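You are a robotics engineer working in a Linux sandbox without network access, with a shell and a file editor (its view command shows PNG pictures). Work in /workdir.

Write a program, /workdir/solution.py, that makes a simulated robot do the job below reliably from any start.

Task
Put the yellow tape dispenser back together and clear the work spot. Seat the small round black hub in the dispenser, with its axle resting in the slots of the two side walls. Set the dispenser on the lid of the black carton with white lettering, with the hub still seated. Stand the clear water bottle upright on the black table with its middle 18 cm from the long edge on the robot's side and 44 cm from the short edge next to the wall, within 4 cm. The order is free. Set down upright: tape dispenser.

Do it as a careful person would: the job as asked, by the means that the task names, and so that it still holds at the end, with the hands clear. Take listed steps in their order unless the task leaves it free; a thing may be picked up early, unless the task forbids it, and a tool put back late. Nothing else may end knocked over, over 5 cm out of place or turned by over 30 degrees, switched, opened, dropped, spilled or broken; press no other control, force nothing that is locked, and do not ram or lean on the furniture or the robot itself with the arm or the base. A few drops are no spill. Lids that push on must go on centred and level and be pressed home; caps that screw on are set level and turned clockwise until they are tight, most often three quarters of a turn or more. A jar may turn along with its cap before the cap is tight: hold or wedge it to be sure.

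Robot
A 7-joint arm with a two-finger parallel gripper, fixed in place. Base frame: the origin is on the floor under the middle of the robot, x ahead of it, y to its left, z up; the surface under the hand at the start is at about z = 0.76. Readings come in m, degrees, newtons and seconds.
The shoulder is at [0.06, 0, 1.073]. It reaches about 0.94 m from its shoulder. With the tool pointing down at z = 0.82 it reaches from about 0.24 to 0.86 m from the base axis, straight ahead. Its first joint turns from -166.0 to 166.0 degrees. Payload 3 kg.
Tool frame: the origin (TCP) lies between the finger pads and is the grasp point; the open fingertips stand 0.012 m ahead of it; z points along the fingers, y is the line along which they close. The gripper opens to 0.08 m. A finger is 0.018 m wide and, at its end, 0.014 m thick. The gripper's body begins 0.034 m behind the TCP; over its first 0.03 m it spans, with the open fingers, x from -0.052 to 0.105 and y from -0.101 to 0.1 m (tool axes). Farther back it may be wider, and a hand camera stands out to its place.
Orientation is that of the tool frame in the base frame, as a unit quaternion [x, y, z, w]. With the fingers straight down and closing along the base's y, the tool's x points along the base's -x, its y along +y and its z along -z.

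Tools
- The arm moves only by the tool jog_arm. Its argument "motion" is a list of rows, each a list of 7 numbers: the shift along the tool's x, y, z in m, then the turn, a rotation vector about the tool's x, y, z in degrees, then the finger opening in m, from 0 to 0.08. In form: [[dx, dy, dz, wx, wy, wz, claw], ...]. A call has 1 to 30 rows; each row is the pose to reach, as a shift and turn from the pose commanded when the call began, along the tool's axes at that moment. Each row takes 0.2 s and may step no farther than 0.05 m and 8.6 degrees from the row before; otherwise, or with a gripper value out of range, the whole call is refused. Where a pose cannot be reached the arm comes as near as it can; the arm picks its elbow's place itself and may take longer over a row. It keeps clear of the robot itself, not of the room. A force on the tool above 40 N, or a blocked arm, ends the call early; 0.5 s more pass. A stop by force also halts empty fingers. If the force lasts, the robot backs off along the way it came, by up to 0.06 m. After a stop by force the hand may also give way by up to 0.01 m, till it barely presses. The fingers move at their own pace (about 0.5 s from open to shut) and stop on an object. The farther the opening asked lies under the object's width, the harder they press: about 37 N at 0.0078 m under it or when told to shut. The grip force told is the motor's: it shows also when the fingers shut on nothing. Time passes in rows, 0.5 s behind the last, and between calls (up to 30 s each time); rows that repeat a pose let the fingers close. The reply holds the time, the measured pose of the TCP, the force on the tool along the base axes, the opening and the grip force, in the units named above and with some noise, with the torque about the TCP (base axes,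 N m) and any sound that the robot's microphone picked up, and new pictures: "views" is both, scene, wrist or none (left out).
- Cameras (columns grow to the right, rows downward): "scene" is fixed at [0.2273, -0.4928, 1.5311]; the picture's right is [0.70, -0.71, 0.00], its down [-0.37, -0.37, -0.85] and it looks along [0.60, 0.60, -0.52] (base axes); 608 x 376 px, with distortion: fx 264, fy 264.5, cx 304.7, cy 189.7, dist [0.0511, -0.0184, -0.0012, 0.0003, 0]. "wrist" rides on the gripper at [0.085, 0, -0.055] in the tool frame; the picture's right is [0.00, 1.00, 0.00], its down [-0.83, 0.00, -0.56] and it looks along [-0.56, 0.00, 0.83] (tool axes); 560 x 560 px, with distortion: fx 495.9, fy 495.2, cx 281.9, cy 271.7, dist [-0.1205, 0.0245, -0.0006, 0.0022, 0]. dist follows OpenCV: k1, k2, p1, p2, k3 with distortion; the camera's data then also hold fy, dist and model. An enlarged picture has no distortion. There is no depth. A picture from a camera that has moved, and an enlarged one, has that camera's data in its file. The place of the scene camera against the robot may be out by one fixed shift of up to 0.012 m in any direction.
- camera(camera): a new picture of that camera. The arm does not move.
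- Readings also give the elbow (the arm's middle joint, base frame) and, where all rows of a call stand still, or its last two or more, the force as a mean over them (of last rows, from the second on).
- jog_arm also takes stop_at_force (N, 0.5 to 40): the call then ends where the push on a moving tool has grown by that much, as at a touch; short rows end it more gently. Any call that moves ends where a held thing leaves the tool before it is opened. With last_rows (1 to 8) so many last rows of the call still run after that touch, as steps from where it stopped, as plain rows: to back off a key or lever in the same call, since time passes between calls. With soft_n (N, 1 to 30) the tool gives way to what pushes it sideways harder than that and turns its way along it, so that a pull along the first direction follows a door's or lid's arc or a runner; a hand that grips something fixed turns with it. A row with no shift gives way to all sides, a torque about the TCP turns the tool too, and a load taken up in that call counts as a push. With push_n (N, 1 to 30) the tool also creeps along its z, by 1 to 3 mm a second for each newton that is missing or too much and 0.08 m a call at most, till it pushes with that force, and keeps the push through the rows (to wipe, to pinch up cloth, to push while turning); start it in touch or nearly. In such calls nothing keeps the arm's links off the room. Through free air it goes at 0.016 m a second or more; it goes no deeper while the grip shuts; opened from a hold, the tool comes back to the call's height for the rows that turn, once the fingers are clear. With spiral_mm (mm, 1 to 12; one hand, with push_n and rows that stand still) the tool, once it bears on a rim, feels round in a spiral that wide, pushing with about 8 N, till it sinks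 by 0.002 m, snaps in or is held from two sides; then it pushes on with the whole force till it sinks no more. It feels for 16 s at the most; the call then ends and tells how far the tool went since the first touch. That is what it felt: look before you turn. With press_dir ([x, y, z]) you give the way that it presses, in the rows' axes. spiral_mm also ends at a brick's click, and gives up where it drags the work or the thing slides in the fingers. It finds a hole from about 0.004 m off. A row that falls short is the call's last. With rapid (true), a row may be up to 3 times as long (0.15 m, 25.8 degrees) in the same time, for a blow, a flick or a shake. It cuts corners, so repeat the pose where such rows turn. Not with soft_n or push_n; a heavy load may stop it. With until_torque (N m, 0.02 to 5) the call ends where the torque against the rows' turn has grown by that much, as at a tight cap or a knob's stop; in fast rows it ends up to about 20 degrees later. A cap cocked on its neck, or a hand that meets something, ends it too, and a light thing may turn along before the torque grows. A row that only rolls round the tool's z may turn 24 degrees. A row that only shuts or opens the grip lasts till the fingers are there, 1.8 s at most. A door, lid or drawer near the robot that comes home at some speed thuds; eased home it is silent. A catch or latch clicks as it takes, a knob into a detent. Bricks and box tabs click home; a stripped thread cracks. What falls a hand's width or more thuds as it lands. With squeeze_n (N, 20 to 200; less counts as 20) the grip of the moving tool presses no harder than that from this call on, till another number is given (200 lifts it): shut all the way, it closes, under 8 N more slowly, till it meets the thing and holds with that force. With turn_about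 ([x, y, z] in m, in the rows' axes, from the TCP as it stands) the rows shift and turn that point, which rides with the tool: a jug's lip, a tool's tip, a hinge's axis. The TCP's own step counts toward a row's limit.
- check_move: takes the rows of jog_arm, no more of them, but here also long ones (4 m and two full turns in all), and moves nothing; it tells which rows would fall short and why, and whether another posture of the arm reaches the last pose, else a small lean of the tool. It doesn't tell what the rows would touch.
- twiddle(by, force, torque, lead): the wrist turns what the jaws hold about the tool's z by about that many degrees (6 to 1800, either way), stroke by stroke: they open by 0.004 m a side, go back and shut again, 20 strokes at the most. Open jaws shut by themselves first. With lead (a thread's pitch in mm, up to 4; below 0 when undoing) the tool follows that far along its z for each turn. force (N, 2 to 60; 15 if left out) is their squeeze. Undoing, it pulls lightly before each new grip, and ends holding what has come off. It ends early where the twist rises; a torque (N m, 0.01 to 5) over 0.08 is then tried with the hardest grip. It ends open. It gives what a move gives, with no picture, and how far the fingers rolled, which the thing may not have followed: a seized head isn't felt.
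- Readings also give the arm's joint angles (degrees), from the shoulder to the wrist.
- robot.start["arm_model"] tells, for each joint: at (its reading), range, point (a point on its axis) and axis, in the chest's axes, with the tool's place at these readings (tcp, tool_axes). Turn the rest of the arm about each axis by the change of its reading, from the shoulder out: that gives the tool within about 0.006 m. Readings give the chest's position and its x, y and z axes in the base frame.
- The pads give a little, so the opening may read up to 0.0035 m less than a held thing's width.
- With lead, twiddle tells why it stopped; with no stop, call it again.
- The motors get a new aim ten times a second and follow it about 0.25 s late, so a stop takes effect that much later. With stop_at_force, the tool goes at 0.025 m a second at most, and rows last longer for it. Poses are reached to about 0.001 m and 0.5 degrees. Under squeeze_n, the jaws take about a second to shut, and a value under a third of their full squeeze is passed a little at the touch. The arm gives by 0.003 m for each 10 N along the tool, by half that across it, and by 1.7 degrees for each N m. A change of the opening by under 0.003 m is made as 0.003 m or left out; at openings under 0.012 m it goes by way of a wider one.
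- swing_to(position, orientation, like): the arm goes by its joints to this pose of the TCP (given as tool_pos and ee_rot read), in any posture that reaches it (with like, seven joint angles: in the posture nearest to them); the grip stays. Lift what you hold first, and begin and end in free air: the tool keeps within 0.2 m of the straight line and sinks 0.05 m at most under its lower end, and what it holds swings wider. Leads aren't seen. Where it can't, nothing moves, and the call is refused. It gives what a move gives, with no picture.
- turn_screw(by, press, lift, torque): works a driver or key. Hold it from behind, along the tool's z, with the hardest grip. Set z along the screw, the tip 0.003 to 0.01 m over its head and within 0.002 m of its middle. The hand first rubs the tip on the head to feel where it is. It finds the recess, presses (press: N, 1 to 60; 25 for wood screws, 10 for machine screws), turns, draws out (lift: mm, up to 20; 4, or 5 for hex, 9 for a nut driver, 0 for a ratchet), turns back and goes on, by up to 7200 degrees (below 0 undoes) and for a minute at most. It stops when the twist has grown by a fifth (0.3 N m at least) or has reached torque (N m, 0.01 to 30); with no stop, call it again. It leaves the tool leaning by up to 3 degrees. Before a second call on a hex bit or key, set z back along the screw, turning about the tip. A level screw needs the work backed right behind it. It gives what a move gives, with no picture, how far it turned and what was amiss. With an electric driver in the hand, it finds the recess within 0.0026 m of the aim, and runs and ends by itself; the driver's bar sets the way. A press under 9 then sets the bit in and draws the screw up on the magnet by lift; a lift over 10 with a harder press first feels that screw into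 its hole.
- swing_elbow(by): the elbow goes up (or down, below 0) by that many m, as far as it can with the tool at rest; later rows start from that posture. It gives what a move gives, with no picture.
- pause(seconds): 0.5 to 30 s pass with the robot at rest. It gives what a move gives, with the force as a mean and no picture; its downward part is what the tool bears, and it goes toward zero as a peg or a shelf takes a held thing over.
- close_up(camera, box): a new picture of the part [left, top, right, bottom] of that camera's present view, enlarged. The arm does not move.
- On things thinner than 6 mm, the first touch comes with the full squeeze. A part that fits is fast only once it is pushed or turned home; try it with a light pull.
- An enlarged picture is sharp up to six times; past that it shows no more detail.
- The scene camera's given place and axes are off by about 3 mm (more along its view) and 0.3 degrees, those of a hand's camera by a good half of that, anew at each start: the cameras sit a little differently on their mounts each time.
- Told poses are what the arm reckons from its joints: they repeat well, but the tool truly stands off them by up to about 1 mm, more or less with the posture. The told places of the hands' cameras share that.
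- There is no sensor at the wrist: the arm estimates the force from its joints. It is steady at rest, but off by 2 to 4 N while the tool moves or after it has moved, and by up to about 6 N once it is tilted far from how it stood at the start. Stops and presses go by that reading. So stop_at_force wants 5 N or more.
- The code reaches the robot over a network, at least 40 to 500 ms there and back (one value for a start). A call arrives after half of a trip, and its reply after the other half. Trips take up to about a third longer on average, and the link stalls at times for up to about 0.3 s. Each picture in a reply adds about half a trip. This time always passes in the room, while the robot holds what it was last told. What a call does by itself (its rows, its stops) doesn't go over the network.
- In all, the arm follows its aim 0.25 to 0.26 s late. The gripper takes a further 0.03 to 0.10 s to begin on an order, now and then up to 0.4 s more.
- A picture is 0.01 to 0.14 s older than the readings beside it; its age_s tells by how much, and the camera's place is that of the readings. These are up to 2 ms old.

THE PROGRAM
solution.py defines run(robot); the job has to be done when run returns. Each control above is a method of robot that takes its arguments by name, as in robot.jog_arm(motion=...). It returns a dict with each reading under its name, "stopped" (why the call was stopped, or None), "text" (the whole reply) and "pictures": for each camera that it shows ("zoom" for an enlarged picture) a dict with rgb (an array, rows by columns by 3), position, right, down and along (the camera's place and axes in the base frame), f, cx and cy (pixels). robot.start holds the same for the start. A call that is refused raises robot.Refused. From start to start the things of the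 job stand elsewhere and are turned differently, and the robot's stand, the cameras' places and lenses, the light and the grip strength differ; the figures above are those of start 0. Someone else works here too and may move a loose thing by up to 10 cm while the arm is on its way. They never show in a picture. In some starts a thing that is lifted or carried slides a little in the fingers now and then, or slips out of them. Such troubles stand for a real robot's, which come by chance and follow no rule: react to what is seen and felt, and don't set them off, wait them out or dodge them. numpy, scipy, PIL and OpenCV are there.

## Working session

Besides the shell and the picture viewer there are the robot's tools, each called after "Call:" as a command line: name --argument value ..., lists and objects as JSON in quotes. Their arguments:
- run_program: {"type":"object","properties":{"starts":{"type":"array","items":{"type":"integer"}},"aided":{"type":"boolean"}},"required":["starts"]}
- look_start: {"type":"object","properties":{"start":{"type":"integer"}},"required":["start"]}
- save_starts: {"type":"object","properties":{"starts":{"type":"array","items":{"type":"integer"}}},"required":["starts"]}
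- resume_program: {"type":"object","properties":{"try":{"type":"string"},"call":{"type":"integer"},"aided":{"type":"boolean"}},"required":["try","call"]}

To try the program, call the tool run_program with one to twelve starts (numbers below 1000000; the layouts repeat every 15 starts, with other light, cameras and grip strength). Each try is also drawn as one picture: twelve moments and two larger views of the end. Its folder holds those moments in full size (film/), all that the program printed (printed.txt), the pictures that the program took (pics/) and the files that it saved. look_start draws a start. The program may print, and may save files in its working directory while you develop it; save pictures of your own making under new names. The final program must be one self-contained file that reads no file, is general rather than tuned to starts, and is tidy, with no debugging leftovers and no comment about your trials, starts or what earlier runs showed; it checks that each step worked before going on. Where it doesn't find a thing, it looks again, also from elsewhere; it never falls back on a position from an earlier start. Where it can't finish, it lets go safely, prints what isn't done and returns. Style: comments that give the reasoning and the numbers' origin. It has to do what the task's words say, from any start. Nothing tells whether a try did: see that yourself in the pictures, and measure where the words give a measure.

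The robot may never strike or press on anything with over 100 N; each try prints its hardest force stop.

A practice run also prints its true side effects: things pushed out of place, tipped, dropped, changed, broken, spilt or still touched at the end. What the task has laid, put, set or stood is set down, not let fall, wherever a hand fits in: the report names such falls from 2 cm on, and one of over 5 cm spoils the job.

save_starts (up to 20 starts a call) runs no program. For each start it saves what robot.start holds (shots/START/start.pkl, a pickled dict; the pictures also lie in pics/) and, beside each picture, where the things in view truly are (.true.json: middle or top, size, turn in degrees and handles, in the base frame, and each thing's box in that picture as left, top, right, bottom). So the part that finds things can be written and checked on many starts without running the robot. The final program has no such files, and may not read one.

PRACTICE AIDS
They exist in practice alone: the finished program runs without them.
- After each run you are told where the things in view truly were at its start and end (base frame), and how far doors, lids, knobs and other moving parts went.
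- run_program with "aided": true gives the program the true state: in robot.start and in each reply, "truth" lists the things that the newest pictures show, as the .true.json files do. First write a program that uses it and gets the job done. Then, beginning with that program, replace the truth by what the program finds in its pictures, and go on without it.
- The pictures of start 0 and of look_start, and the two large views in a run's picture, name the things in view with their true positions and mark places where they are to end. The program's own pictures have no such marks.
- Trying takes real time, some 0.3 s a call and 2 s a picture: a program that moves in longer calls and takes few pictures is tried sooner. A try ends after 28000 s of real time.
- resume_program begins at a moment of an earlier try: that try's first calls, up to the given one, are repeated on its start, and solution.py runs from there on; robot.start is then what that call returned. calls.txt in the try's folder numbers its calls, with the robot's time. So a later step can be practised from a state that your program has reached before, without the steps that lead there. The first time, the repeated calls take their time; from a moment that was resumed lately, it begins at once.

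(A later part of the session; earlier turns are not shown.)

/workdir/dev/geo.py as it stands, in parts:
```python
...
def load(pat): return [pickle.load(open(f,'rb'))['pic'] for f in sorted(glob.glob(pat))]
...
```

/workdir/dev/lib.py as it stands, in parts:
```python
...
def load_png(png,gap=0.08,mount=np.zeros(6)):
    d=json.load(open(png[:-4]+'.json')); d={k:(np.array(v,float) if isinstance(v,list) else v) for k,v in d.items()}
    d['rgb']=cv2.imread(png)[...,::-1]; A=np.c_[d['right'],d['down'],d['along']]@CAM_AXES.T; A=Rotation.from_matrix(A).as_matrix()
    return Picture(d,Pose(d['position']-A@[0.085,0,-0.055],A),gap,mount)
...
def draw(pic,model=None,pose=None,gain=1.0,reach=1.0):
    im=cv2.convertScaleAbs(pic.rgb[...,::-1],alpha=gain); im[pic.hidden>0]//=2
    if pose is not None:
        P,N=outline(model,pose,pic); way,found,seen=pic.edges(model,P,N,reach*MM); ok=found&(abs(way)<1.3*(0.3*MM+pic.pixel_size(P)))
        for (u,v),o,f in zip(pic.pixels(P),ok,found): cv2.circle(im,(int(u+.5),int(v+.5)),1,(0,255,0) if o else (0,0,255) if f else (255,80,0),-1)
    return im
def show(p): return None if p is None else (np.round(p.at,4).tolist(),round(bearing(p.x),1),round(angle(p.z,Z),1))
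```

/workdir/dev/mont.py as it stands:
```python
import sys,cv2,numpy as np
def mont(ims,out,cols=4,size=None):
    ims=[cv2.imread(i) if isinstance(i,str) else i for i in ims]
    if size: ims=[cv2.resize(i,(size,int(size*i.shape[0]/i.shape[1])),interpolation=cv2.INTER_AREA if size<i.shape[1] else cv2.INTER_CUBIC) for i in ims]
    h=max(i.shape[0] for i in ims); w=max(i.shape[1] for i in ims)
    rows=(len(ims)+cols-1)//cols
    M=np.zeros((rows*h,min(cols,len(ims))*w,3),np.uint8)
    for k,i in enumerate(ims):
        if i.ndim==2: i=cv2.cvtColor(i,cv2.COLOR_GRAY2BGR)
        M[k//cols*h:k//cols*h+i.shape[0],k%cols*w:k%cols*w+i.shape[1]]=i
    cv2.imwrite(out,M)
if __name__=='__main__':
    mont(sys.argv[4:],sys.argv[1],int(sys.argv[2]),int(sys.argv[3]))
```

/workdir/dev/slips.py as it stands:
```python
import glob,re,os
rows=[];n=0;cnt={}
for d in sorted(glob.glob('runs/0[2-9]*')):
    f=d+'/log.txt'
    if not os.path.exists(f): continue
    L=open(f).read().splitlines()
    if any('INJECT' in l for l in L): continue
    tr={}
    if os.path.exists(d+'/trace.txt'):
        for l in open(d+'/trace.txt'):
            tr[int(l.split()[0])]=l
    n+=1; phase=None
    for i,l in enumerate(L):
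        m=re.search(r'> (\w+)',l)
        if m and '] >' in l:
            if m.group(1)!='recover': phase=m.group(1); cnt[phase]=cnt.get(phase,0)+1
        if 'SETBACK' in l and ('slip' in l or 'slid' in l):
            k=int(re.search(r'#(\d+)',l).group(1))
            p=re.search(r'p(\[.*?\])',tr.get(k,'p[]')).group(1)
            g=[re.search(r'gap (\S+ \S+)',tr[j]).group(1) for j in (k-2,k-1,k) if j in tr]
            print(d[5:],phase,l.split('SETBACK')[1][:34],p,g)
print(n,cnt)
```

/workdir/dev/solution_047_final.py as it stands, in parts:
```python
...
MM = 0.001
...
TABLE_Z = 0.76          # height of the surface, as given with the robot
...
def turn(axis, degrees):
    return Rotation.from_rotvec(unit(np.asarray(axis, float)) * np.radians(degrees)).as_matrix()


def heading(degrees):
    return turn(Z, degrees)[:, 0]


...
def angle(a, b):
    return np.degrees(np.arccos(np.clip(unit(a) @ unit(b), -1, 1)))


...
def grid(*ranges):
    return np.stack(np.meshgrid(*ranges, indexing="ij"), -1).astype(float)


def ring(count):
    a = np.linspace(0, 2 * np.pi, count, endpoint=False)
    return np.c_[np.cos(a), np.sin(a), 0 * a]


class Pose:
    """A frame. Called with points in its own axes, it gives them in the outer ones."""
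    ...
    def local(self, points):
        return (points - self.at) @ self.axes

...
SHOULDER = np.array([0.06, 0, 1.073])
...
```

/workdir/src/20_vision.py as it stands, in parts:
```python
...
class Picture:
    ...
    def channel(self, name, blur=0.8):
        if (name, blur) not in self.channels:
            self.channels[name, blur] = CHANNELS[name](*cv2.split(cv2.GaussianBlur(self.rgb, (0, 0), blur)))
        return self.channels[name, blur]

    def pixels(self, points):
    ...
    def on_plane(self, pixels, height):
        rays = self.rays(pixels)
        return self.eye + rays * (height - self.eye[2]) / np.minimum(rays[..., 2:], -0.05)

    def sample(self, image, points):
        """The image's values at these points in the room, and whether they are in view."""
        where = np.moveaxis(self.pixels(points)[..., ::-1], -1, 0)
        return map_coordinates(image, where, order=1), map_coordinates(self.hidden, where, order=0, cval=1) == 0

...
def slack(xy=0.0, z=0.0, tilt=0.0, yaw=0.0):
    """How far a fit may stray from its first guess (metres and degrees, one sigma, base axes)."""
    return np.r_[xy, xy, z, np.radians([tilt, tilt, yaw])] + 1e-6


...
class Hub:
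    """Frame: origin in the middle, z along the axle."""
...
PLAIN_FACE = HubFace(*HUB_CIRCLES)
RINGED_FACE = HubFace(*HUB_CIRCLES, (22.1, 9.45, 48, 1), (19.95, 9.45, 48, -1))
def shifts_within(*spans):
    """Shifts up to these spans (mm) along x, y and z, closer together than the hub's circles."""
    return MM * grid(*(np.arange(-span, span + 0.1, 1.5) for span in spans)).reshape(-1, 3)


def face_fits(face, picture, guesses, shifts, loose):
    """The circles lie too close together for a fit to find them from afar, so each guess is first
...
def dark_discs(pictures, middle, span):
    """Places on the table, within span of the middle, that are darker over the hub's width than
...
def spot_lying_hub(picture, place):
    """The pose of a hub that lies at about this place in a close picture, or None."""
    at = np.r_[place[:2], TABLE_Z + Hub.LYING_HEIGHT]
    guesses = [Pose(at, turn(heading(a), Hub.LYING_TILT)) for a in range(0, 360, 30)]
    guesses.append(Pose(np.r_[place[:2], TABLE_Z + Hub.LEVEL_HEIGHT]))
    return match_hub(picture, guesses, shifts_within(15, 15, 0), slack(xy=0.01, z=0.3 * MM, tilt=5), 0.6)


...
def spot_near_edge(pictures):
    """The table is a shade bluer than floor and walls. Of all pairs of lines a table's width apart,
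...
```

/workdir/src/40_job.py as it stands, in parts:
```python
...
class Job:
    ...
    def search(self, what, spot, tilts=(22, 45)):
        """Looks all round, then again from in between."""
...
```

```bash
cd /workdir; for s in 1 2 3 5 7 10 11; do echo "=== $s"; awk '/INJECT/{f=1} /> move_bottle/{f=0} f' runs/066_start$s/log.txt | grep  "INJECT\|SETB\|moved tape\|find_hub \|right_\|hub_in_hand\|clasp" | cut -c1-170 | head -24; done
```

```text
=== 1
[ 230.7 #134] INJECT drop 0.072 0
[ 232.4 #135]    (moved tape hub [ 0.596 -0.305  0.905] -> [ 0.595 -0.307  0.833] -27.0 90 )
[ 232.4 #135]    (moved tape dispenser [ 0.567 -0.289  0.883] -> [ 0.565 -0.292  0.811] -116.0 0 )
[ 233.7 #136] !! SETBACK injected
[ 278.8 #160]   clasp None  | q[ -30   28    0  132    7    5 -190] gap 0.0676 F[-2.7  0.2 -0.3] z 0.8101
=== 2
[ 245.6 #144] INJECT drop 0.101 0
[ 247.3 #145]    (moved tape hub [ 0.582 -0.295  0.935] -> [ 0.583 -0.299  0.833] -39.0 90 )
[ 247.3 #145]    (moved tape dispenser [ 0.554 -0.277  0.912] -> [ 0.556 -0.279  0.811] -129.0 0 )
[ 248.5 #146] !! SETBACK injected
[ 294.3 #174]   clasp None  | q[ -28   26   -3  134  -17    4 -155] gap 0.0669 F[-4.9  0.3  3.3] z 0.8121
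=== 3
[ 206.3 #127] INJECT topple -1 98 [0.3 0.2 0.9]
[ 227.6 #142]   clasp None  | q[-67  16  -9 133 -31  36 -59] gap 0.0269 F[-0.8 -2.8  2.5] z 0.8582
[ 243.2 #148] !! SETBACK injected
[ 249.5 #152] > right_dispenser
[ 270.2 #168]    (moved tape dispenser [ 0.262 -0.573  0.794] -> [ 0.249 -0.569  0.794] 0.0 98 )
[ 271.3 #169]   clasp None  | q[-50  29 -10 124 -23  38 -49] gap 0.0234 F[1.9 0.7 3.6] z 0.7964
[ 279.6 #171]    (moved tape dispenser [ 0.136 -0.592  0.818] -> [ 0.122 -0.595  0.811] -175.0 0 )
[ 282.2 #173]   right_dispenser None  
[ 314.9 #190]   find_hub [ 276.2 -575.5  781. ] az-0.0 zt7.8@-40 | true [0.283, -0.577, 0.767] -64.0 0  shares[0.68, 0.66, 0.71]
[ 323.4 #196] !! SETBACK the hub is no longer where it was
[ 360.5 #214]   find_hub [ 289.5 -538.5  765.9] az0.0 zt1.7@-73 | true [0.289, -0.539, 0.766] -64.0 0  shares[0.94, 0.68, 0.67]
[ 378.9 #229]    (moved tape hub [ 0.278 -0.527  0.766] -> [ 0.273 -0.528  0.781] -64.0 0 )
[ 383.2 #232]   clasp None  | q[-53  52  -7  85 -22  81 -28] gap 0.0723 F[1.7 0.6 1.6] z 0.7785
[ 391.4 #237]   hub_in_hand [14.3 -0.4 10.6] az90.0 zt134.7@-0   shares[0.89, 0.9, 0.96]
[ 394.3 #239]   hub_in_hand [14.  -0.2 10.3] az90.0 zt134.8@-0   shares[0.83, 0.95, 0.91]
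[ 453.4 #275]   clasp None  | q[ -85   29    0  130   -6    1 -173] gap 0.0666 F[-1.6  5.   7.2] z 0.8140
=== 5
[ 195.6 #98] INJECT drop 0.209 0
[ 197.7 #99]    (moved tape hub [0.715 0.146 1.042] -> [0.711 0.189 0.843] -35.0 90 )
[ 197.7 #99]    (moved tape dispenser [0.741 0.126 1.02 ] -> [0.736 0.172 0.818] 55.0 5 )
[ 199.2 #100] !! SETBACK injected
[ 205.3 #104] !! SETBACK the arm did not get where it was sent
[ 250.9 #130] !! SETBACK the fingers touched something on their way to the hub
[ 300.5 #157]   clasp None  | q[ 9 54  3 71 13 69 42] gap 0.0678 F[4.3 0.9 1.1] z 0.8177
[ 332.8 #173]    (moved tape hub [0.745 0.524 1.113] -> [0.744 0.539 1.107] 23.0 90 )
=== 7
[ 221.0 #147] INJECT drop 0.041 40
[ 222.6 #148]    (moved tape hub [ 0.65  -0.235  0.872] -> [ 0.636 -0.279  0.833] -22.0 90 )
[ 222.6 #148]    (moved tape dispenser [ 0.614 -0.236  0.855] -> [ 0.605 -0.267  0.811] -112.0 0 )
[ 223.6 #149] !! SETBACK injected
[ 264.6 #174]   clasp None  | q[ -32   30    5  130   -4   -4 -183] gap 0.0655 F[ 0.3 -0.2  1.3] z 0.8183
[ 290.8 #191]    (moved tape hub [0.661 0.608 1.112] -> [0.678 0.608 1.107] 91.0 90 )
=== 10
[ 292.2 #155] INJECT drop 0.101 20
[ 294.1 #156]    (moved tape hub [ 0.609 -0.246  0.931] -> [ 0.6   -0.261  0.833] -18.0 90 )
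[ 294.1 #156]    (moved tape dispenser [ 0.575 -0.24   0.911] -> [ 0.569 -0.25   0.811] -110.0 0 )
[ 295.4 #157] !! SETBACK injected
[ 352.6 #187]   clasp None  | q[ -32   26    5  135   -1    3 -188] gap 0.0676 F[-0.9  0.4  1. ] z 0.8110
=== 11
[ 206.8 #140] INJECT drop 0.102 -20
[ 208.2 #141]    (moved tape hub [ 0.269 -0.573  0.926] -> [ 0.539 -0.52   1.027] -90.0 70 )
[ 208.2 #141]    (moved tape dispenser [ 0.269 -0.539  0.906] -> [ 0.425 -0.509  0.794] 8.0 98 )
[ 209.2 #142]    (moved tape hub [ 0.539 -0.52   1.027] -> [ 0.491 -0.516  0.798] -90.0 55 )
[ 209.2 #142] !! SETBACK injected
[ 222.4 #150] > right_dispenser
[ 239.8 #162]   clasp None  | q[-37  35  -6 111 -17  48 -38] gap 0.0255 F[ 3.4 -0.6 -1. ] z 0.7963
[ 248.4 #164]    (moved tape dispenser [ 0.29  -0.526  0.821] -> [ 0.279 -0.528  0.811] -174.0 0 )
[ 250.9 #166]   right_dispenser None  
[ 260.4 #171]    (moved tape hub [ 0.481 -0.507  0.766] -> [ 0.481 -0.505  0.781] -108.0 0 ) shares[0.28, 0.35, 0.0, 0.34, 0.35, 0.29]
[ 301.4 #193]   find_hub [ 481.5 -505.4  781.2] az-0.0 zt0.6@-93 | true [0.481, -0.505, 0.781] -108.0 0  shares[0.53, 0.42, 0.42, 0.65, 0.89, 0.64]
[ 323.1 #211]   clasp None  | q[-31  56 -12  77 -30  74 -45] gap 0.0738 F[ 0.7  1.3 -2.2] z 0.7937
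[ 330.6 #216]   hub_in_hand [-5.2  0.1 11.7] az90.1 zt135.1@-0   shares[0.96, 0.96, 0.95]
[ 333.4 #218]   hub_in_hand [-4.6  0.3 11.8] az90.3 zt137.5@0   shares[0.97, 0.97, 0.97]
[ 348.7 #230]    (moved tape hub [ 0.284 -0.562  0.845] -> [ 0.283 -0.562  0.833] -84.0 90 )
[ 385.2 #253]   clasp None  | q[ -64   27   -8  132  -40    2 -125] gap 0.0668 F[-1.5  6.5  7.7] z 0.8139
[ 407.7 #267]    (moved tape hub [ 0.899 -0.223  1.112] -> [ 0.908 -0.214  1.107] -45.0 90 )
```

```bash
cd /workdir/dev; ls ../runs/066_start8/pics | sed -n 100,110p; cat > t23.py <<'EOF'
from lib import *
import re
def flat_set(runs):
    out=[]
    for r in runs:
        log=open(f'/workdir/runs/{r}/log.txt').read()
        m=re.search(r'end mount \[(.*?)\] \[(.*?)\]',log); mount=np.r_[np.array(m.group(1).split(),float)*MM,np.radians(np.array(m.group(2).split(),float))]
        for f in sorted(glob.glob(f'/workdir/runs/{r}/pics/*_wrist.png')):
            tf=f[:-4]+'.true.json'
            if not os.path.exists(tf): continue
            T=json.load(open(tf)); T=T if isinstance(T,list) else T.get('things',T)
            h=[t for t in T if t['name']=='tape hub']
            if h and 0.76<h[0]['centre'][2]<0.77: out.append((f,mount,h[0]))
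    return out
if __name__=='__main__':
    S=flat_set(['066_start3','066_start4','066_start6','066_start8','066_start11','065_start124'])
    print(len(S)); print(S[:2])
EOF
python3 t23.py; cd ..; python3 dev/slips.py | tail -40 | cut -c1-150
```

```text
275_wrist.png
277_wrist.json
277_wrist.png
281_wrist.json
281_wrist.png
285_wrist.json
285_wrist.png
288_wrist.json
288_wrist.png
291_wrist.json
291_wrist.png
0
[]
022_start47 bring_to_work_spot  what was held has slipped out of  [0.8949, -0.0489, 0.8621] ['0.0164 26.8', '0.0164 27.2', '0.0 21.0']
022_start47 stand_bottle  what was held has slipped out of  [0.7211, 0.2629, 1.0197] ['0.031 15.8', '0.031 16.0', '0.0161 0.0']
022_start48 bring_to_lid  what was held has slipped out of  [0.1809, -0.5776, 0.8537] ['0.0637 27.0', '0.0637 26.9', '0.0252 26.9']
022_start52 bring_to_lid  what was held has slipped out of  [0.7339, 0.5262, 1.14] ['0.0616 36.2', '0.06 39.0', '0.0 31.3']
022_start52 stand_bottle  what was held has slipped out of  [0.773, 0.4118, 1.0217] ['0.0304 20.1', '0.0304 0.0', '0.0 10.6']
034_start55 bring_to_lid  what was held has slipped out of  [0.6532, 0.1895, 1.1381] ['0.0636 27.9', '0.0599 24.3', '0.0 21.7']
034_start58 bring_to_work_spot  what was held has slipped out of  [0.8399, 0.1863, 0.8542] ['0.0633 33.4', '0.0633 33.2', '0.0 25.8']
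040_start66 bring_to_lid  the dispenser slides in the finge [0.5255, -0.3657, 0.8426] ['0.0672 27.4', '0.0672 27.2', '0.0596 0.5']
040_start66 bring_to_lid  what was held has slipped out of  [0.5257, -0.365, 0.8683] ['0.0672 27.2', '0.0596 0.5', '0.0 20.6']
040_start66 bring_to_lid  what was held has slipped out of  [0.5386, -0.318, 0.8816] ['0.0674 26.8', '0.0674 26.9', '0.0 20.9']
040_start66 move_bottle  what was held has slipped out of  [0.722, 0.2632, 1.0201] ['0.0311 15.9', '0.0311 16.3', '0.0179 0.2']
040_start67 bring_to_lid  the dispenser slides in the finge [0.6129, -0.2257, 0.8502] ['0.0654 41.0', '0.0654 41.1', '0.0559 2.2']
040_start67 bring_to_lid  what was held has slipped out of  [0.6122, -0.2264, 0.9087] ['0.0654 41.1', '0.0559 2.2', '0.0255 40.8']
041_start76 bring_to_lid  the dispenser slides in the finge [0.5509, -0.3303, 0.8436] ['0.0669 43.9', '0.0669 43.9', '0.0577 43.0']
041_start76 move_bottle  what was held has slipped out of  [0.6015, 0.2513, 1.0254] ['0.0304 17.6', '0.0304 17.3', '0.0184 0.1']
042_start90 bring_to_lid  what was held has slipped out of  [0.7974, -0.0856, 0.8429] ['0.0674 31.1', '0.0674 31.2', '0.0582 30.4']
042_start92 bring_to_lid  the dispenser slides in the finge [0.5247, -0.3643, 0.8403] ['0.0672 27.5', '0.0672 27.2', '0.0587 26.5']
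042_start95 seat_hub  the hub has slid too far in the f [0.7656, 0.0888, 0.9678] ['0.0736 20.9', '0.0736 21.6', '0.0736 21.7']
043_start115 move_bottle  what was held has slipped out of  [0.7201, 0.3141, 1.0203] ['0.0311 20.8', '0.0311 20.4', '0.017 0.0']
048_start121 move_bottle  what was held has slipped out of  [0.7212, 0.3103, 1.0195] ['0.0304 17.8', '0.0304 17.3', '0.0189 0.0']
048_start121 move_bottle  what was held has slipped out of  [0.6021, 0.2523, 1.0256] ['0.0308 17.6', '0.0308 17.6', '0.0115 0.0']
048_start121 move_bottle  what was held has slipped out of  [0.6476, 0.273, 1.0201] ['0.0311 17.7', '0.0311 17.9', '0.0231 0.0']
048_start124 move_bottle  what was held has slipped out of  [0.7714, 0.3611, 1.0198] ['0.0304 20.2', '0.0304 18.9', '0.0143 0.1']
053_start124 bring_to_lid  what was held has slipped out of  [0.6187, -0.1166, 0.875] ['0.067 25.0', '0.0673 0.1', '0.0 19.3']
82 {'seat_hub': 63, 'survey': 65, 'calibrate': 60, 'bring_to_lid': 62, 'stand_bottle': 9, 'bring_to_work_spot': 69, 'take_hub': 56, 'move_bottle': 55,
```

```bash
cd /workdir/dev; cat > t23.py <<'EOF'
from lib import *
import re
CASES=[('066_start8',210,294,(0.815,-0.067)),('066_start8',304,414,(0.682,-0.234)),('066_start4',172,336,(0.888,0.209)),('066_start6',235,520,(0.351,-0.268)),
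 ('066_start6',170,192,(0.597,-0.278)),('066_start3',176,197,(0.283,-0.577)),('065_start124',300,356,(0.599,-0.279)),('066_start11',172,200,(0.481,-0.505))]
def flat_set():
    out=[]
    for r,a,b,xy in CASES:
        log=open(f'/workdir/runs/{r}/log.txt').read()
        m=re.search(r'end mount \[(.*?)\] \[(.*?)\]',log); mount=np.r_[np.array(m.group(1).split(),float)*MM,np.radians(np.array(m.group(2).split(),float))]
        for f in sorted(glob.glob(f'/workdir/runs/{r}/pics/*_wrist.png')):
            n=int(os.path.basename(f)[:3])
            if not a<=n<=b: continue
            p=load_png(f,mount=mount); P=np.r_[xy,0.78]
            if p.sample(p.channel('light'),P[None])[1][0] and np.linalg.norm(p.eye-P)<0.48 and angle(p.camera.z,-Z)<35: out.append((f,mount,P))
    return out
if __name__=='__main__':
    ims=[]
    for f,mount,P in flat_set():
        p=load_png(f,mount=mount); D=dark_discs([p],P,0.2)[:3]; k=[i for i,d in enumerate(D) if np.linalg.norm((d-P)[:2])<0.045]
        if not k: print(f[14:],'no disc'); continue
        d=D[k[0]]; res=[]
        for face in (RINGED_FACE,PLAIN_FACE):
            for G in ([Pose(np.r_[d[:2],TABLE_Z+Hub.LYING_HEIGHT],turn(heading(a),Hub.LYING_TILT)) for a in range(0,360,30)],[Pose(np.r_[d[:2],TABLE_Z+Hub.LEVEL_HEIGHT])]):
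                res.append(max(face_fits(face,p,G,shifts_within(15,15,0),slack(xy=0.01,z=0.3*MM,tilt=5)),key=lambda r:r[1]))
        print(f[14:],k[0],round(np.linalg.norm(p.eye-P),2),round(angle(P-p.eye,-Z)),[round(float(r[1]),2) for r in res],'off',((res[3][0].at-d)[:2]*1e3).round(),show(spot_lying_hub(p,d)) is not None)
        u,v=p.pixels(res[3][0].at).astype(int); im=np.pad(draw(p,PLAIN_FACE,res[3][0],gain=2.0,reach=0.6),((100,100),(100,100),(0,0)))[v:v+200,u:u+200]; ims.append(cv2.resize(im,(400,400)))
    mont(ims[:12],'../v/m.png',4,400)
EOF
OMP_NUM_THREADS=1 python3 t23.py
```

```text
066_start8/pics/224_wrist.png no disc
066_start8/pics/346_wrist.png 0 0.45 42 [0.39, 0.33, 0.43, 0.46] off [16. -2.] False
066_start8/pics/402_wrist.png no disc
066_start6/pics/301_wrist.png no disc
066_start6/pics/178_wrist.png no disc
066_start6/pics/180_wrist.png 1 0.39 32 [0.31, 0.29, 0.33, 0.33] off [16.  3.] False
066_start6/pics/184_wrist.png 0 0.21 27 [0.25, 0.18, 0.25, 0.23] off [ 6. -0.] False
066_start3/pics/180_wrist.png no disc
066_start3/pics/183_wrist.png no disc
066_start3/pics/187_wrist.png no disc
065_start124/pics/310_wrist.png 0 0.42 37 [0.44, 0.38, 0.51, 0.51] off [  9. -10.] False
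065_start124/pics/348_wrist.png no disc
065_start124/pics/353_wrist.png 0 0.17 17 [0.38, 0.68, 0.49, 0.95] off [-6. -7.] True
065_start124/pics/355_wrist.png 0 0.13 8 [0.32, 0.7, 0.42, 0.97] off [ -0. -16.] True
066_start11/pics/179_wrist.png 1 0.4 35 [0.3, 0.28, 0.32, 0.37] off [-12. -12.] False
066_start11/pics/184_wrist.png 0 0.21 29 [0.38, 0.34, 0.42, 0.45] off [ -3. -15.] False
066_start11/pics/200_wrist.png 0 0.45 42 [0.62, 0.42, 0.6, 0.46] off [9. 1.] True
```

```bash
cd /workdir/dev; sed -i 's/            if not a<=n<=b: continue/            if n<a: continue/; s/if not k: print(f\[14:\],.no disc.); continue/if not k: continue/; s/np.linalg.norm(p.eye-P)<0.48/np.linalg.norm(p.eye-P)<0.42/' t23.py; OMP_NUM_THREADS=1 python3 t23.py
```

```text
066_start8/pics/321_wrist.png 1 0.32 23 [0.38, 0.55, 0.56, 0.77] off [ 3. -1.] True
066_start8/pics/325_wrist.png 0 0.16 16 [0.17, 0.17, 0.2, 0.15] off [1. 2.] False
066_start8/pics/487_wrist.png 0 0.3 16 [0.73, 0.95, 0.63, 0.93] off [1. 0.] True
066_start4/pics/372_wrist.png 0 0.33 33 [0.42, 0.61, 0.53, 0.81] off [7. 0.] True
066_start4/pics/377_wrist.png 0 0.17 18 [0.49, 0.4, 0.59, 0.47] off [  8. -11.] False
066_start6/pics/570_wrist.png 1 0.3 3 [0.48, 0.62, 0.67, 0.9] off [  5. -14.] True
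066_start6/pics/180_wrist.png 1 0.39 32 [0.31, 0.29, 0.33, 0.33] off [16.  3.] False
066_start6/pics/184_wrist.png 0 0.21 27 [0.25, 0.18, 0.25, 0.23] off [ 6. -0.] False
066_start6/pics/221_wrist.png 1 0.33 26 [0.68, 0.42, 0.66, 0.45] off [6. 1.] True
066_start6/pics/227_wrist.png 0 0.18 24 [0.55, 0.92, 0.45, 0.94] off [-1. -1.] True
066_start6/pics/231_wrist.png 0 0.39 29 [0.7, 0.43, 0.66, 0.78] off [17. -2.] True
066_start3/pics/225_wrist.png 1 0.32 25 [0.7, 0.37, 0.61, 0.47] off [ 6. -3.] True
066_start3/pics/231_wrist.png 0 0.17 24 [0.44, 0.88, 0.42, 0.86] off [-1. -1.] True
066_start3/pics/235_wrist.png 0 0.39 30 [0.71, 0.88, 0.59, 0.83] off [ 14. -13.] True
065_start124/pics/353_wrist.png 0 0.17 17 [0.38, 0.68, 0.49, 0.95] off [-6. -7.] True
065_start124/pics/355_wrist.png 0 0.13 8 [0.32, 0.7, 0.42, 0.97] off [ -0. -16.] True
066_start11/pics/179_wrist.png 1 0.4 35 [0.3, 0.28, 0.32, 0.37] off [-12. -12.] False
066_start11/pics/184_wrist.png 0 0.21 29 [0.38, 0.34, 0.42, 0.45] off [ -3. -15.] False
066_start11/pics/228_wrist.png 1 0.35 31 [0.47, 0.42, 0.5, 0.41] off [13. -5.] False
066_start11/pics/233_wrist.png 0 0.18 16 [0.89, 0.31, 0.9, 0.42] off [13.  7.] True
066_start11/pics/235_wrist.png 0 0.14 8 [0.92, 0.31, 0.87, 0.34] off [14.  9.] True
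```

```bash
cd /workdir/dev; cat > t24.py <<'EOF'
from lib import *
import re
r,xy,a,b=sys.argv[1],eval(sys.argv[2]),int(sys.argv[3]),int(sys.argv[4])
P=np.r_[xy,0.78]; ims=[]
for f in sorted(glob.glob(f'/workdir/runs/{r}/pics/*_wrist.png')):
    n=int(os.path.basename(f)[:3])
    if not a<=n<=b: continue
    p=load_png(f); seen=p.sample(p.channel('light'),P[None])[1][0]
    aim=p.on_plane(np.array([282.,272]),0.78)
    D=dark_discs([p],np.array([0.4,0,0.76]),0.85) if seen else []
    print(n,'aim',aim[:2].round(2),'tilt',round(angle(p.camera.z,-Z)),'dist',np.linalg.norm(aim-p.eye).round(2),'seen' if seen else '',[i for i,d in enumerate(D) if np.linalg.norm((d-P)[:2])<0.045])
    if seen:
        im=draw(p,gain=1.3); u,v=p.pixels(P).astype(int); cv2.circle(im,(int(u),int(v)),60,(0,0,255),1); cv2.putText(im,str(n),(10,30),0,1,(0,255,0),2); ims.append(im)
mont(ims[:8],'../v/m.png',4,400)
EOF
OMP_NUM_THREADS=1 python3 t24.py 066_start6 0.35,-0.262 270 420
```

```text
274 aim [ 0.5  -0.42] tilt 30 dist 0.39  []
277 aim [ 0.56 -0.38] tilt 50 dist 0.38  []
280 aim [ 0.49 -0.49] tilt 50 dist 0.38  []
285 aim [ 0.52 -0.37] tilt 50 dist 0.38 seen [2]
288 aim [ 0.58 -0.42] tilt 50 dist 0.38  []
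290 aim [ 0.56 -0.25] tilt 15 dist 0.3  []
293 aim [ 0.53 -0.09] tilt 38 dist 0.29  []
296 aim [ 0.53 -0.08] tilt 50 dist 0.29  []
299 aim [ 0.53 -0.1 ] tilt 50 dist 0.29  []
301 aim [ 0.55 -0.16] tilt 15 dist 0.31 seen []
304 aim [ 0.39 -0.24] tilt 38 dist 0.29 seen [2]
307 aim [ 0.39 -0.23] tilt 50 dist 0.29 seen [84]
310 aim [ 0.39 -0.25] tilt 50 dist 0.29 seen [0, 1, 2, 3, 4, 5, 6, 7, 8, 9, 10, 11, 12, 13, 14, 15, 16, 17, 18, 19, 20, 21, 22, 23]
313 aim [ 0.55 -0.67] tilt 39 dist 0.31  []
315 aim [ 0.55 -0.68] tilt 50 dist 0.29  []
317 aim [ 0.56 -0.67] tilt 50 dist 0.29  []
321 aim [ 0.54 -0.68] tilt 50 dist 0.29  []
324 aim [0.76 0.32] tilt 27 dist 0.46  []
327 aim [0.58 0.42] tilt 38 dist 0.43  []
330 aim [0.58 0.42] tilt 50 dist 0.43  []
335 aim [0.58 0.41] tilt 38 dist 0.43  []
338 aim [0.25 0.52] tilt 22 dist 0.7  []
340 aim [0.51 0.32] tilt 22 dist 0.7  []
342 aim [0.61 0.  ] tilt 22 dist 0.7 seen [2]
344 aim [ 0.51 -0.32] tilt 22 dist 0.7 seen []
346 aim [ 0.25 -0.52] tilt 22 dist 0.7 seen [7]
350 aim [0.72 0.52] tilt 27 dist 0.46  []
353 aim [0.9  0.45] tilt 38 dist 0.43  []
356 aim [0.9  0.45] tilt 50 dist 0.43  []
359 aim [0.91 0.45] tilt 50 dist 0.57  []
362 aim [ 0.5 -0.6] tilt 27 dist 0.31  []
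364 aim [ 0.55 -0.68] tilt 50 dist 0.29  []
366 aim [ 0.55 -0.67] tilt 50 dist 0.29  []
370 aim [ 0.54 -0.68] tilt 50 dist 0.29  []
372 aim [ 0.63 -0.56] tilt 27 dist 0.31  []
375 aim [ 0.62 -0.4 ] tilt 50 dist 0.29  []
377 aim [ 0.63 -0.39] tilt 50 dist 0.29  []
380 aim [ 0.62 -0.4 ] tilt 50 dist 0.29  []
384 aim [ 0.09 -0.55] tilt 22 dist 0.7 seen [4]
386 aim [ 0.4  -0.44] tilt 22 dist 0.7 seen []
388 aim [ 0.58 -0.16] tilt 22 dist 0.7 seen []
390 aim [0.58 0.17] tilt 22 dist 0.7 seen []
392 aim [0.39 0.44] tilt 22 dist 0.7  []
396 aim [ 0.55 -0.67] tilt 39 dist 0.31  []
398 aim [ 0.55 -0.68] tilt 50 dist 0.29  []
400 aim [ 0.56 -0.67] tilt 50 dist 0.29  []
404 aim [ 0.54 -0.68] tilt 50 dist 0.29  []
406 aim [ 0.5 -0.6] tilt 27 dist 0.31  []
408 aim [ 0.55 -0.68] tilt 50 dist 0.29  []
410 aim [ 0.55 -0.67] tilt 50 dist 0.29  []
413 aim [ 0.54 -0.68] tilt 50 dist 0.29  []
415 aim [ 0.69 -0.48] tilt 27 dist 0.31  []
418 aim [ 0.69 -0.49] tilt 50 dist 0.29  []
420 aim [ 0.69 -0.48] tilt 50 dist 0.29  []
```

View /workdir/v/m.png

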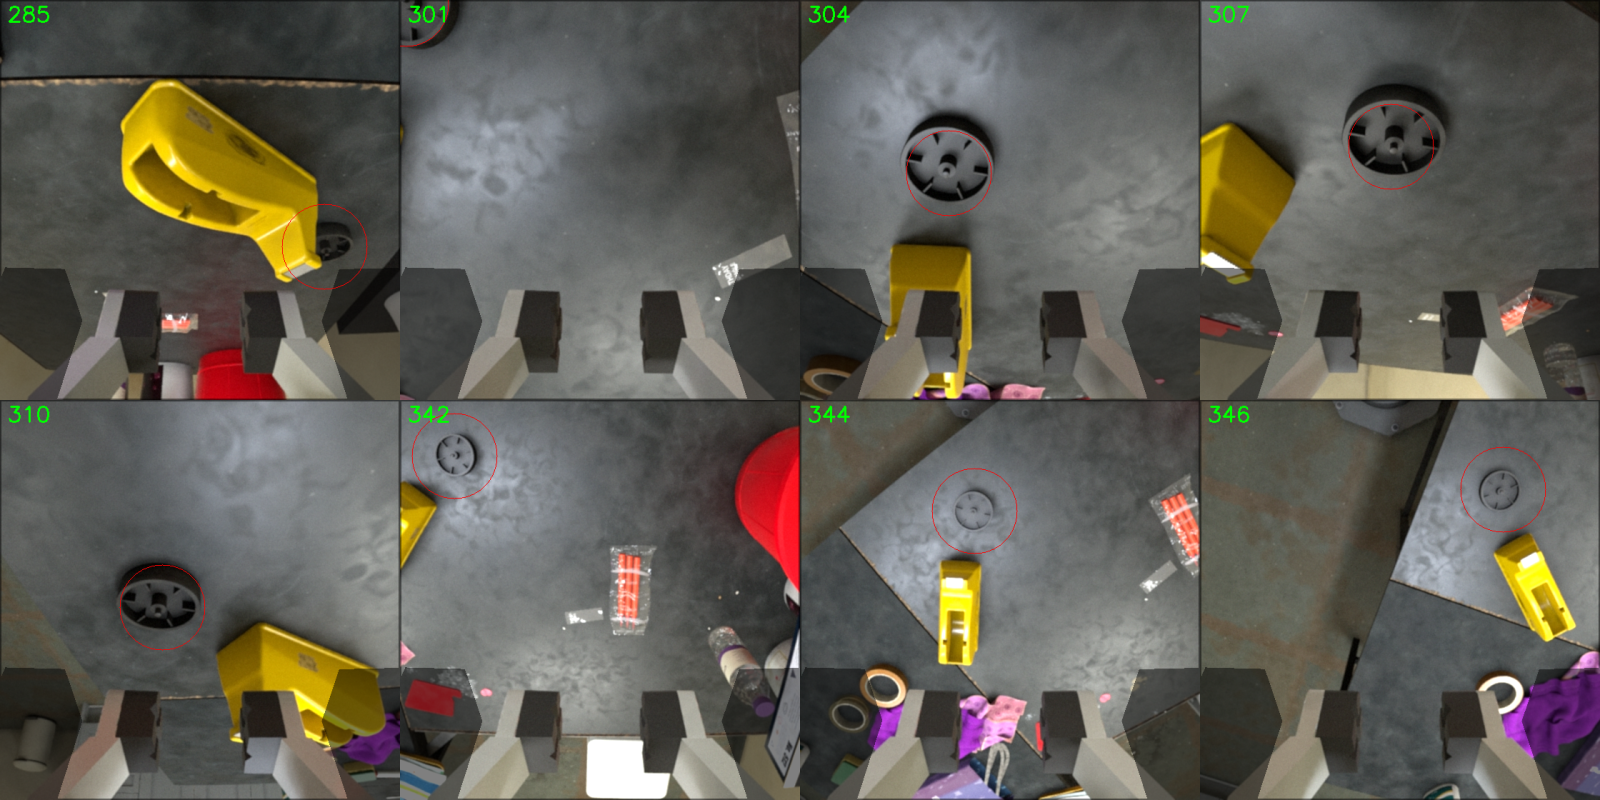

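```bash
cd /workdir/dev; cat > t25.py <<'EOF'
from lib import *
import re
from multiprocessing import Pool
from scipy.signal import fftconvolve
def discs2(pictures, middle, span, w=0.5, eps=0.04, H=0.028):
    cell = 3 * MM
    ground = grid(*(np.arange(m - span, m + span, cell) for m in middle[:2]), [TABLE_Z + H])[:, :, 0]
    disc = cv2.getStructuringElement(cv2.MORPH_ELLIPSE, (21, 21)).astype(np.float32)
    around = np.round(ring(8)[:, :2] * 0.055 / cell).astype(int)
    spokes = grid(*[cell*np.arange(-14, 15)] * 2) @ [1, 1j]
    rim = (np.abs(np.abs(spokes) - 0.036) < cell) * np.exp(-2j*np.angle(spokes))
    total, count = np.zeros((2, *ground.shape[:2]))
    for picture in pictures:
        grey, seen = picture.sample(picture.channel("grey"), ground)
        colour = picture.sample(picture.channel("coloured"), ground)[0]
        inside, tint, whole = (cv2.filter2D(np.float32(image), -1, disc / disc.sum()) for image in (grey, colour, seen))
        smooth = cv2.blur(np.where(seen, grey, inside), (5, 5))
        darker = np.sort([np.roll(smooth, step, (0, 1)) for step in around], 0)[1] - inside
        slope = np.stack(np.gradient(grey), -1) @ [1, 1j]
        rnd = fftconvolve(slope ** 2 / (np.abs(slope) ** 2 + eps ** 2), rim / np.abs(rim).sum(), "same").real
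        total += np.where(whole > 0.97, (np.clip(darker, -0.1, 0.6)+w*rnd) * (tint < 0.3), 0)
        count += whole > 0.97
    score = np.float32(total / (count + 0.3))
    peaks = (score == cv2.dilate(score, disc.astype(np.uint8))) & (score > 0.08)
    o=np.argsort(-score[peaks])
    return ground[peaks][o],score[peaks][o]
def sweeps(r):
    out=[];cur=[]
    for f in sorted(glob.glob(f'/workdir/runs/{r}/pics/*_wrist.png')):
        d=json.load(open(f[:-4]+'.json'))
        if abs(d['position'][2]-1.43)<0.004 and abs(angle(np.array(d['along']),-Z)-22)<1: cur.append(f)
        else:
            if len(cur)>=5: out.append(cur[:5])
            cur=[]
    return out
S=[]
for d in sorted(glob.glob('/workdir/runs/066_start*')+glob.glob('/workdir/runs/043_start*')):
    r=os.path.basename(d); m=re.search(r'find_hub \[(.*?)\]',open(d+'/log.txt').read()); S.append((r,sweeps(r)[0],np.array(m.group(1).split(),float)[:2]*MM))
for r,xy,a,b in (('066_start6',(.351,-.265),270,999),('066_start8',(.815,-.067),230,322),('066_start8',(.682,-.234),340,450),('066_start4',(.888,.209),200,372),('065_start124',(.599,-.279),300,352),('066_start11',(.481,-.505),190,230),('047_start121',(.575,-.165),125,999)):
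    S+=[(r+'*',s,np.array(xy)) for s in sweeps(r) if a<int(os.path.basename(s[0])[:3])<b]
def one(s):
    r,fs,xy=s; pics=[load_png(f) for f in fs]; edge=spot_near_edge([load_png(f) for f in sweeps(r.rstrip('*'))[0]]); res=[]
    def rank(D,sc=None):
        a=edge.local(D)[:,0]; ok=(a>0.02)&(a<0.75)&(np.linalg.norm(D-SHOULDER,axis=1)<0.97); D=D[ok]
        k=[i for i,d in enumerate(D) if np.linalg.norm(d[:2]-xy)<0.05]
        return (k[0] if k else -1) if sc is None else f'{k[0]}:{sc[ok][k[0]]:.2f}/{np.delete(sc[ok],k)[0]:.2f}' if k else '-'
    M=SHOULDER+0.3*edge.x
    return r,rank(dark_discs(pics,M,0.85)),[rank(*discs2(pics,M,0.85,w,e)) for w,e in ((0.5,.04),(1,.04),(2,.04),(1,.02))]
if __name__=='__main__':
    with Pool(2) as P:
        for r in P.map(one,S): print(*r)
EOF
OMP_NUM_THREADS=1 timeout 570 python3 t25.py
```

```text
043_start105 0 ['1:0.53/0.63', '2:0.82/1.04', '2:1.41/1.87', '2:0.85/1.06']
043_start106 0 ['1:0.61/0.71', '1:0.87/1.12', '2:1.48/1.94', '1:0.90/1.14']
043_start107 0 ['1:0.67/0.71', '1:0.93/1.08', '1:1.45/1.83', '1:0.95/1.09']
043_start108 0 ['0:0.62/0.26', '0:0.87/0.32', '0:1.42/0.69', '0:0.89/0.34']
043_start109 0 ['0:0.69/0.66', '1:0.94/1.02', '1:1.49/1.73', '1:0.97/1.03']
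043_start110 0 ['0:0.69/0.64', '2:0.95/1.05', '2:1.54/1.87', '2:0.98/1.06']
043_start111 0 ['0:0.69/0.63', '1:0.94/0.97', '1:1.46/1.64', '1:0.96/0.98']
043_start112 0 ['0:0.75/0.65', '1:1.01/1.04', '2:1.53/1.82', '1:1.02/1.05']
043_start113 0 ['0:0.69/0.59', '1:0.95/1.00', '2:1.45/1.80', '1:0.97/1.01']
043_start114 0 ['1:0.66/0.74', '1:0.92/1.10', '1:1.44/1.82', '1:0.95/1.11']
043_start115 0 ['1:0.65/0.70', '1:0.91/1.12', '2:1.42/1.97', '1:0.93/1.13']
043_start118 2 ['0:0.71/0.61', '1:0.98/1.03', '2:1.54/1.86', '1:1.00/1.04']
066_start0 1 ['1:0.49/0.72', '2:0.76/1.12', '2:1.34/1.92', '2:0.78/1.14']
066_start1 0 ['0:0.69/0.68', '1:0.95/1.07', '2:1.46/1.85', '1:0.97/1.09']
066_start10 0 ['0:0.66/0.64', '1:0.93/1.04', '2:1.48/1.86', '1:0.95/1.06']
066_start11 0 ['0:0.65/0.19', '0:0.90/0.35', '0:1.51/0.78', '0:0.93/0.38']
066_start2 0 ['1:0.69/0.71', '1:0.96/1.05', '1:1.51/1.76', '1:0.98/1.07']
066_start3 0 ['0:0.63/0.23', '0:0.88/0.39', '0:1.41/0.85', '0:0.90/0.40']
066_start4 0 ['0:0.67/0.65', '1:0.94/1.02', '1:1.51/1.76', '1:0.98/1.03']
066_start5 0 ['0:0.71/0.64', '1:0.97/1.03', '2:1.56/1.81', '1:1.00/1.04']
066_start6 0 ['1:0.63/0.70', '1:0.88/1.07', '1:1.40/1.83', '1:0.91/1.08']
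066_start7 0 ['0:0.74/0.59', '0:1.00/0.97', '1:1.52/1.74', '0:1.02/0.98']
066_start8 0 ['1:0.65/0.74', '1:0.91/1.15', '2:1.45/1.98', '1:0.93/1.16']
066_start9 0 ['0:0.71/0.67', '1:0.96/1.00', '1:1.47/1.64', '1:0.98/1.00']
066_start6* -1 ['3:0.28/0.42', '1:0.51/0.66', '1:0.99/1.26', '1:0.55/0.68']
066_start6* -1 ['1:0.31/0.67', '1:0.56/1.04', '1:1.06/1.79', '1:0.60/1.05']
066_start6* 9 ['3:0.29/0.58', '1:0.52/0.93', '1:1.00/1.62', '1:0.56/0.94']
066_start6* 8 ['1:0.31/0.67', '1:0.55/1.04', '1:1.03/1.79', '1:0.58/1.05']
066_start8* 0 ['1:0.43/0.72', '1:0.65/1.14', '1:1.29/1.96', '1:0.66/1.14']
066_start8* 0 ['1:0.54/0.72', '1:0.88/1.13', '1:1.55/1.95', '1:0.91/1.14']
066_start8* 0 ['1:0.57/0.67', '1:0.80/1.02', '2:1.40/1.74', '1:0.83/1.04']
066_start4* 5 ['1:0.26/0.54', '1:0.39/0.85', '1:0.67/1.48', '1:0.41/0.86']
066_start4* 0 ['1:0.51/0.64', '1:0.79/1.00', '1:1.35/1.73', '1:0.80/1.01']
```

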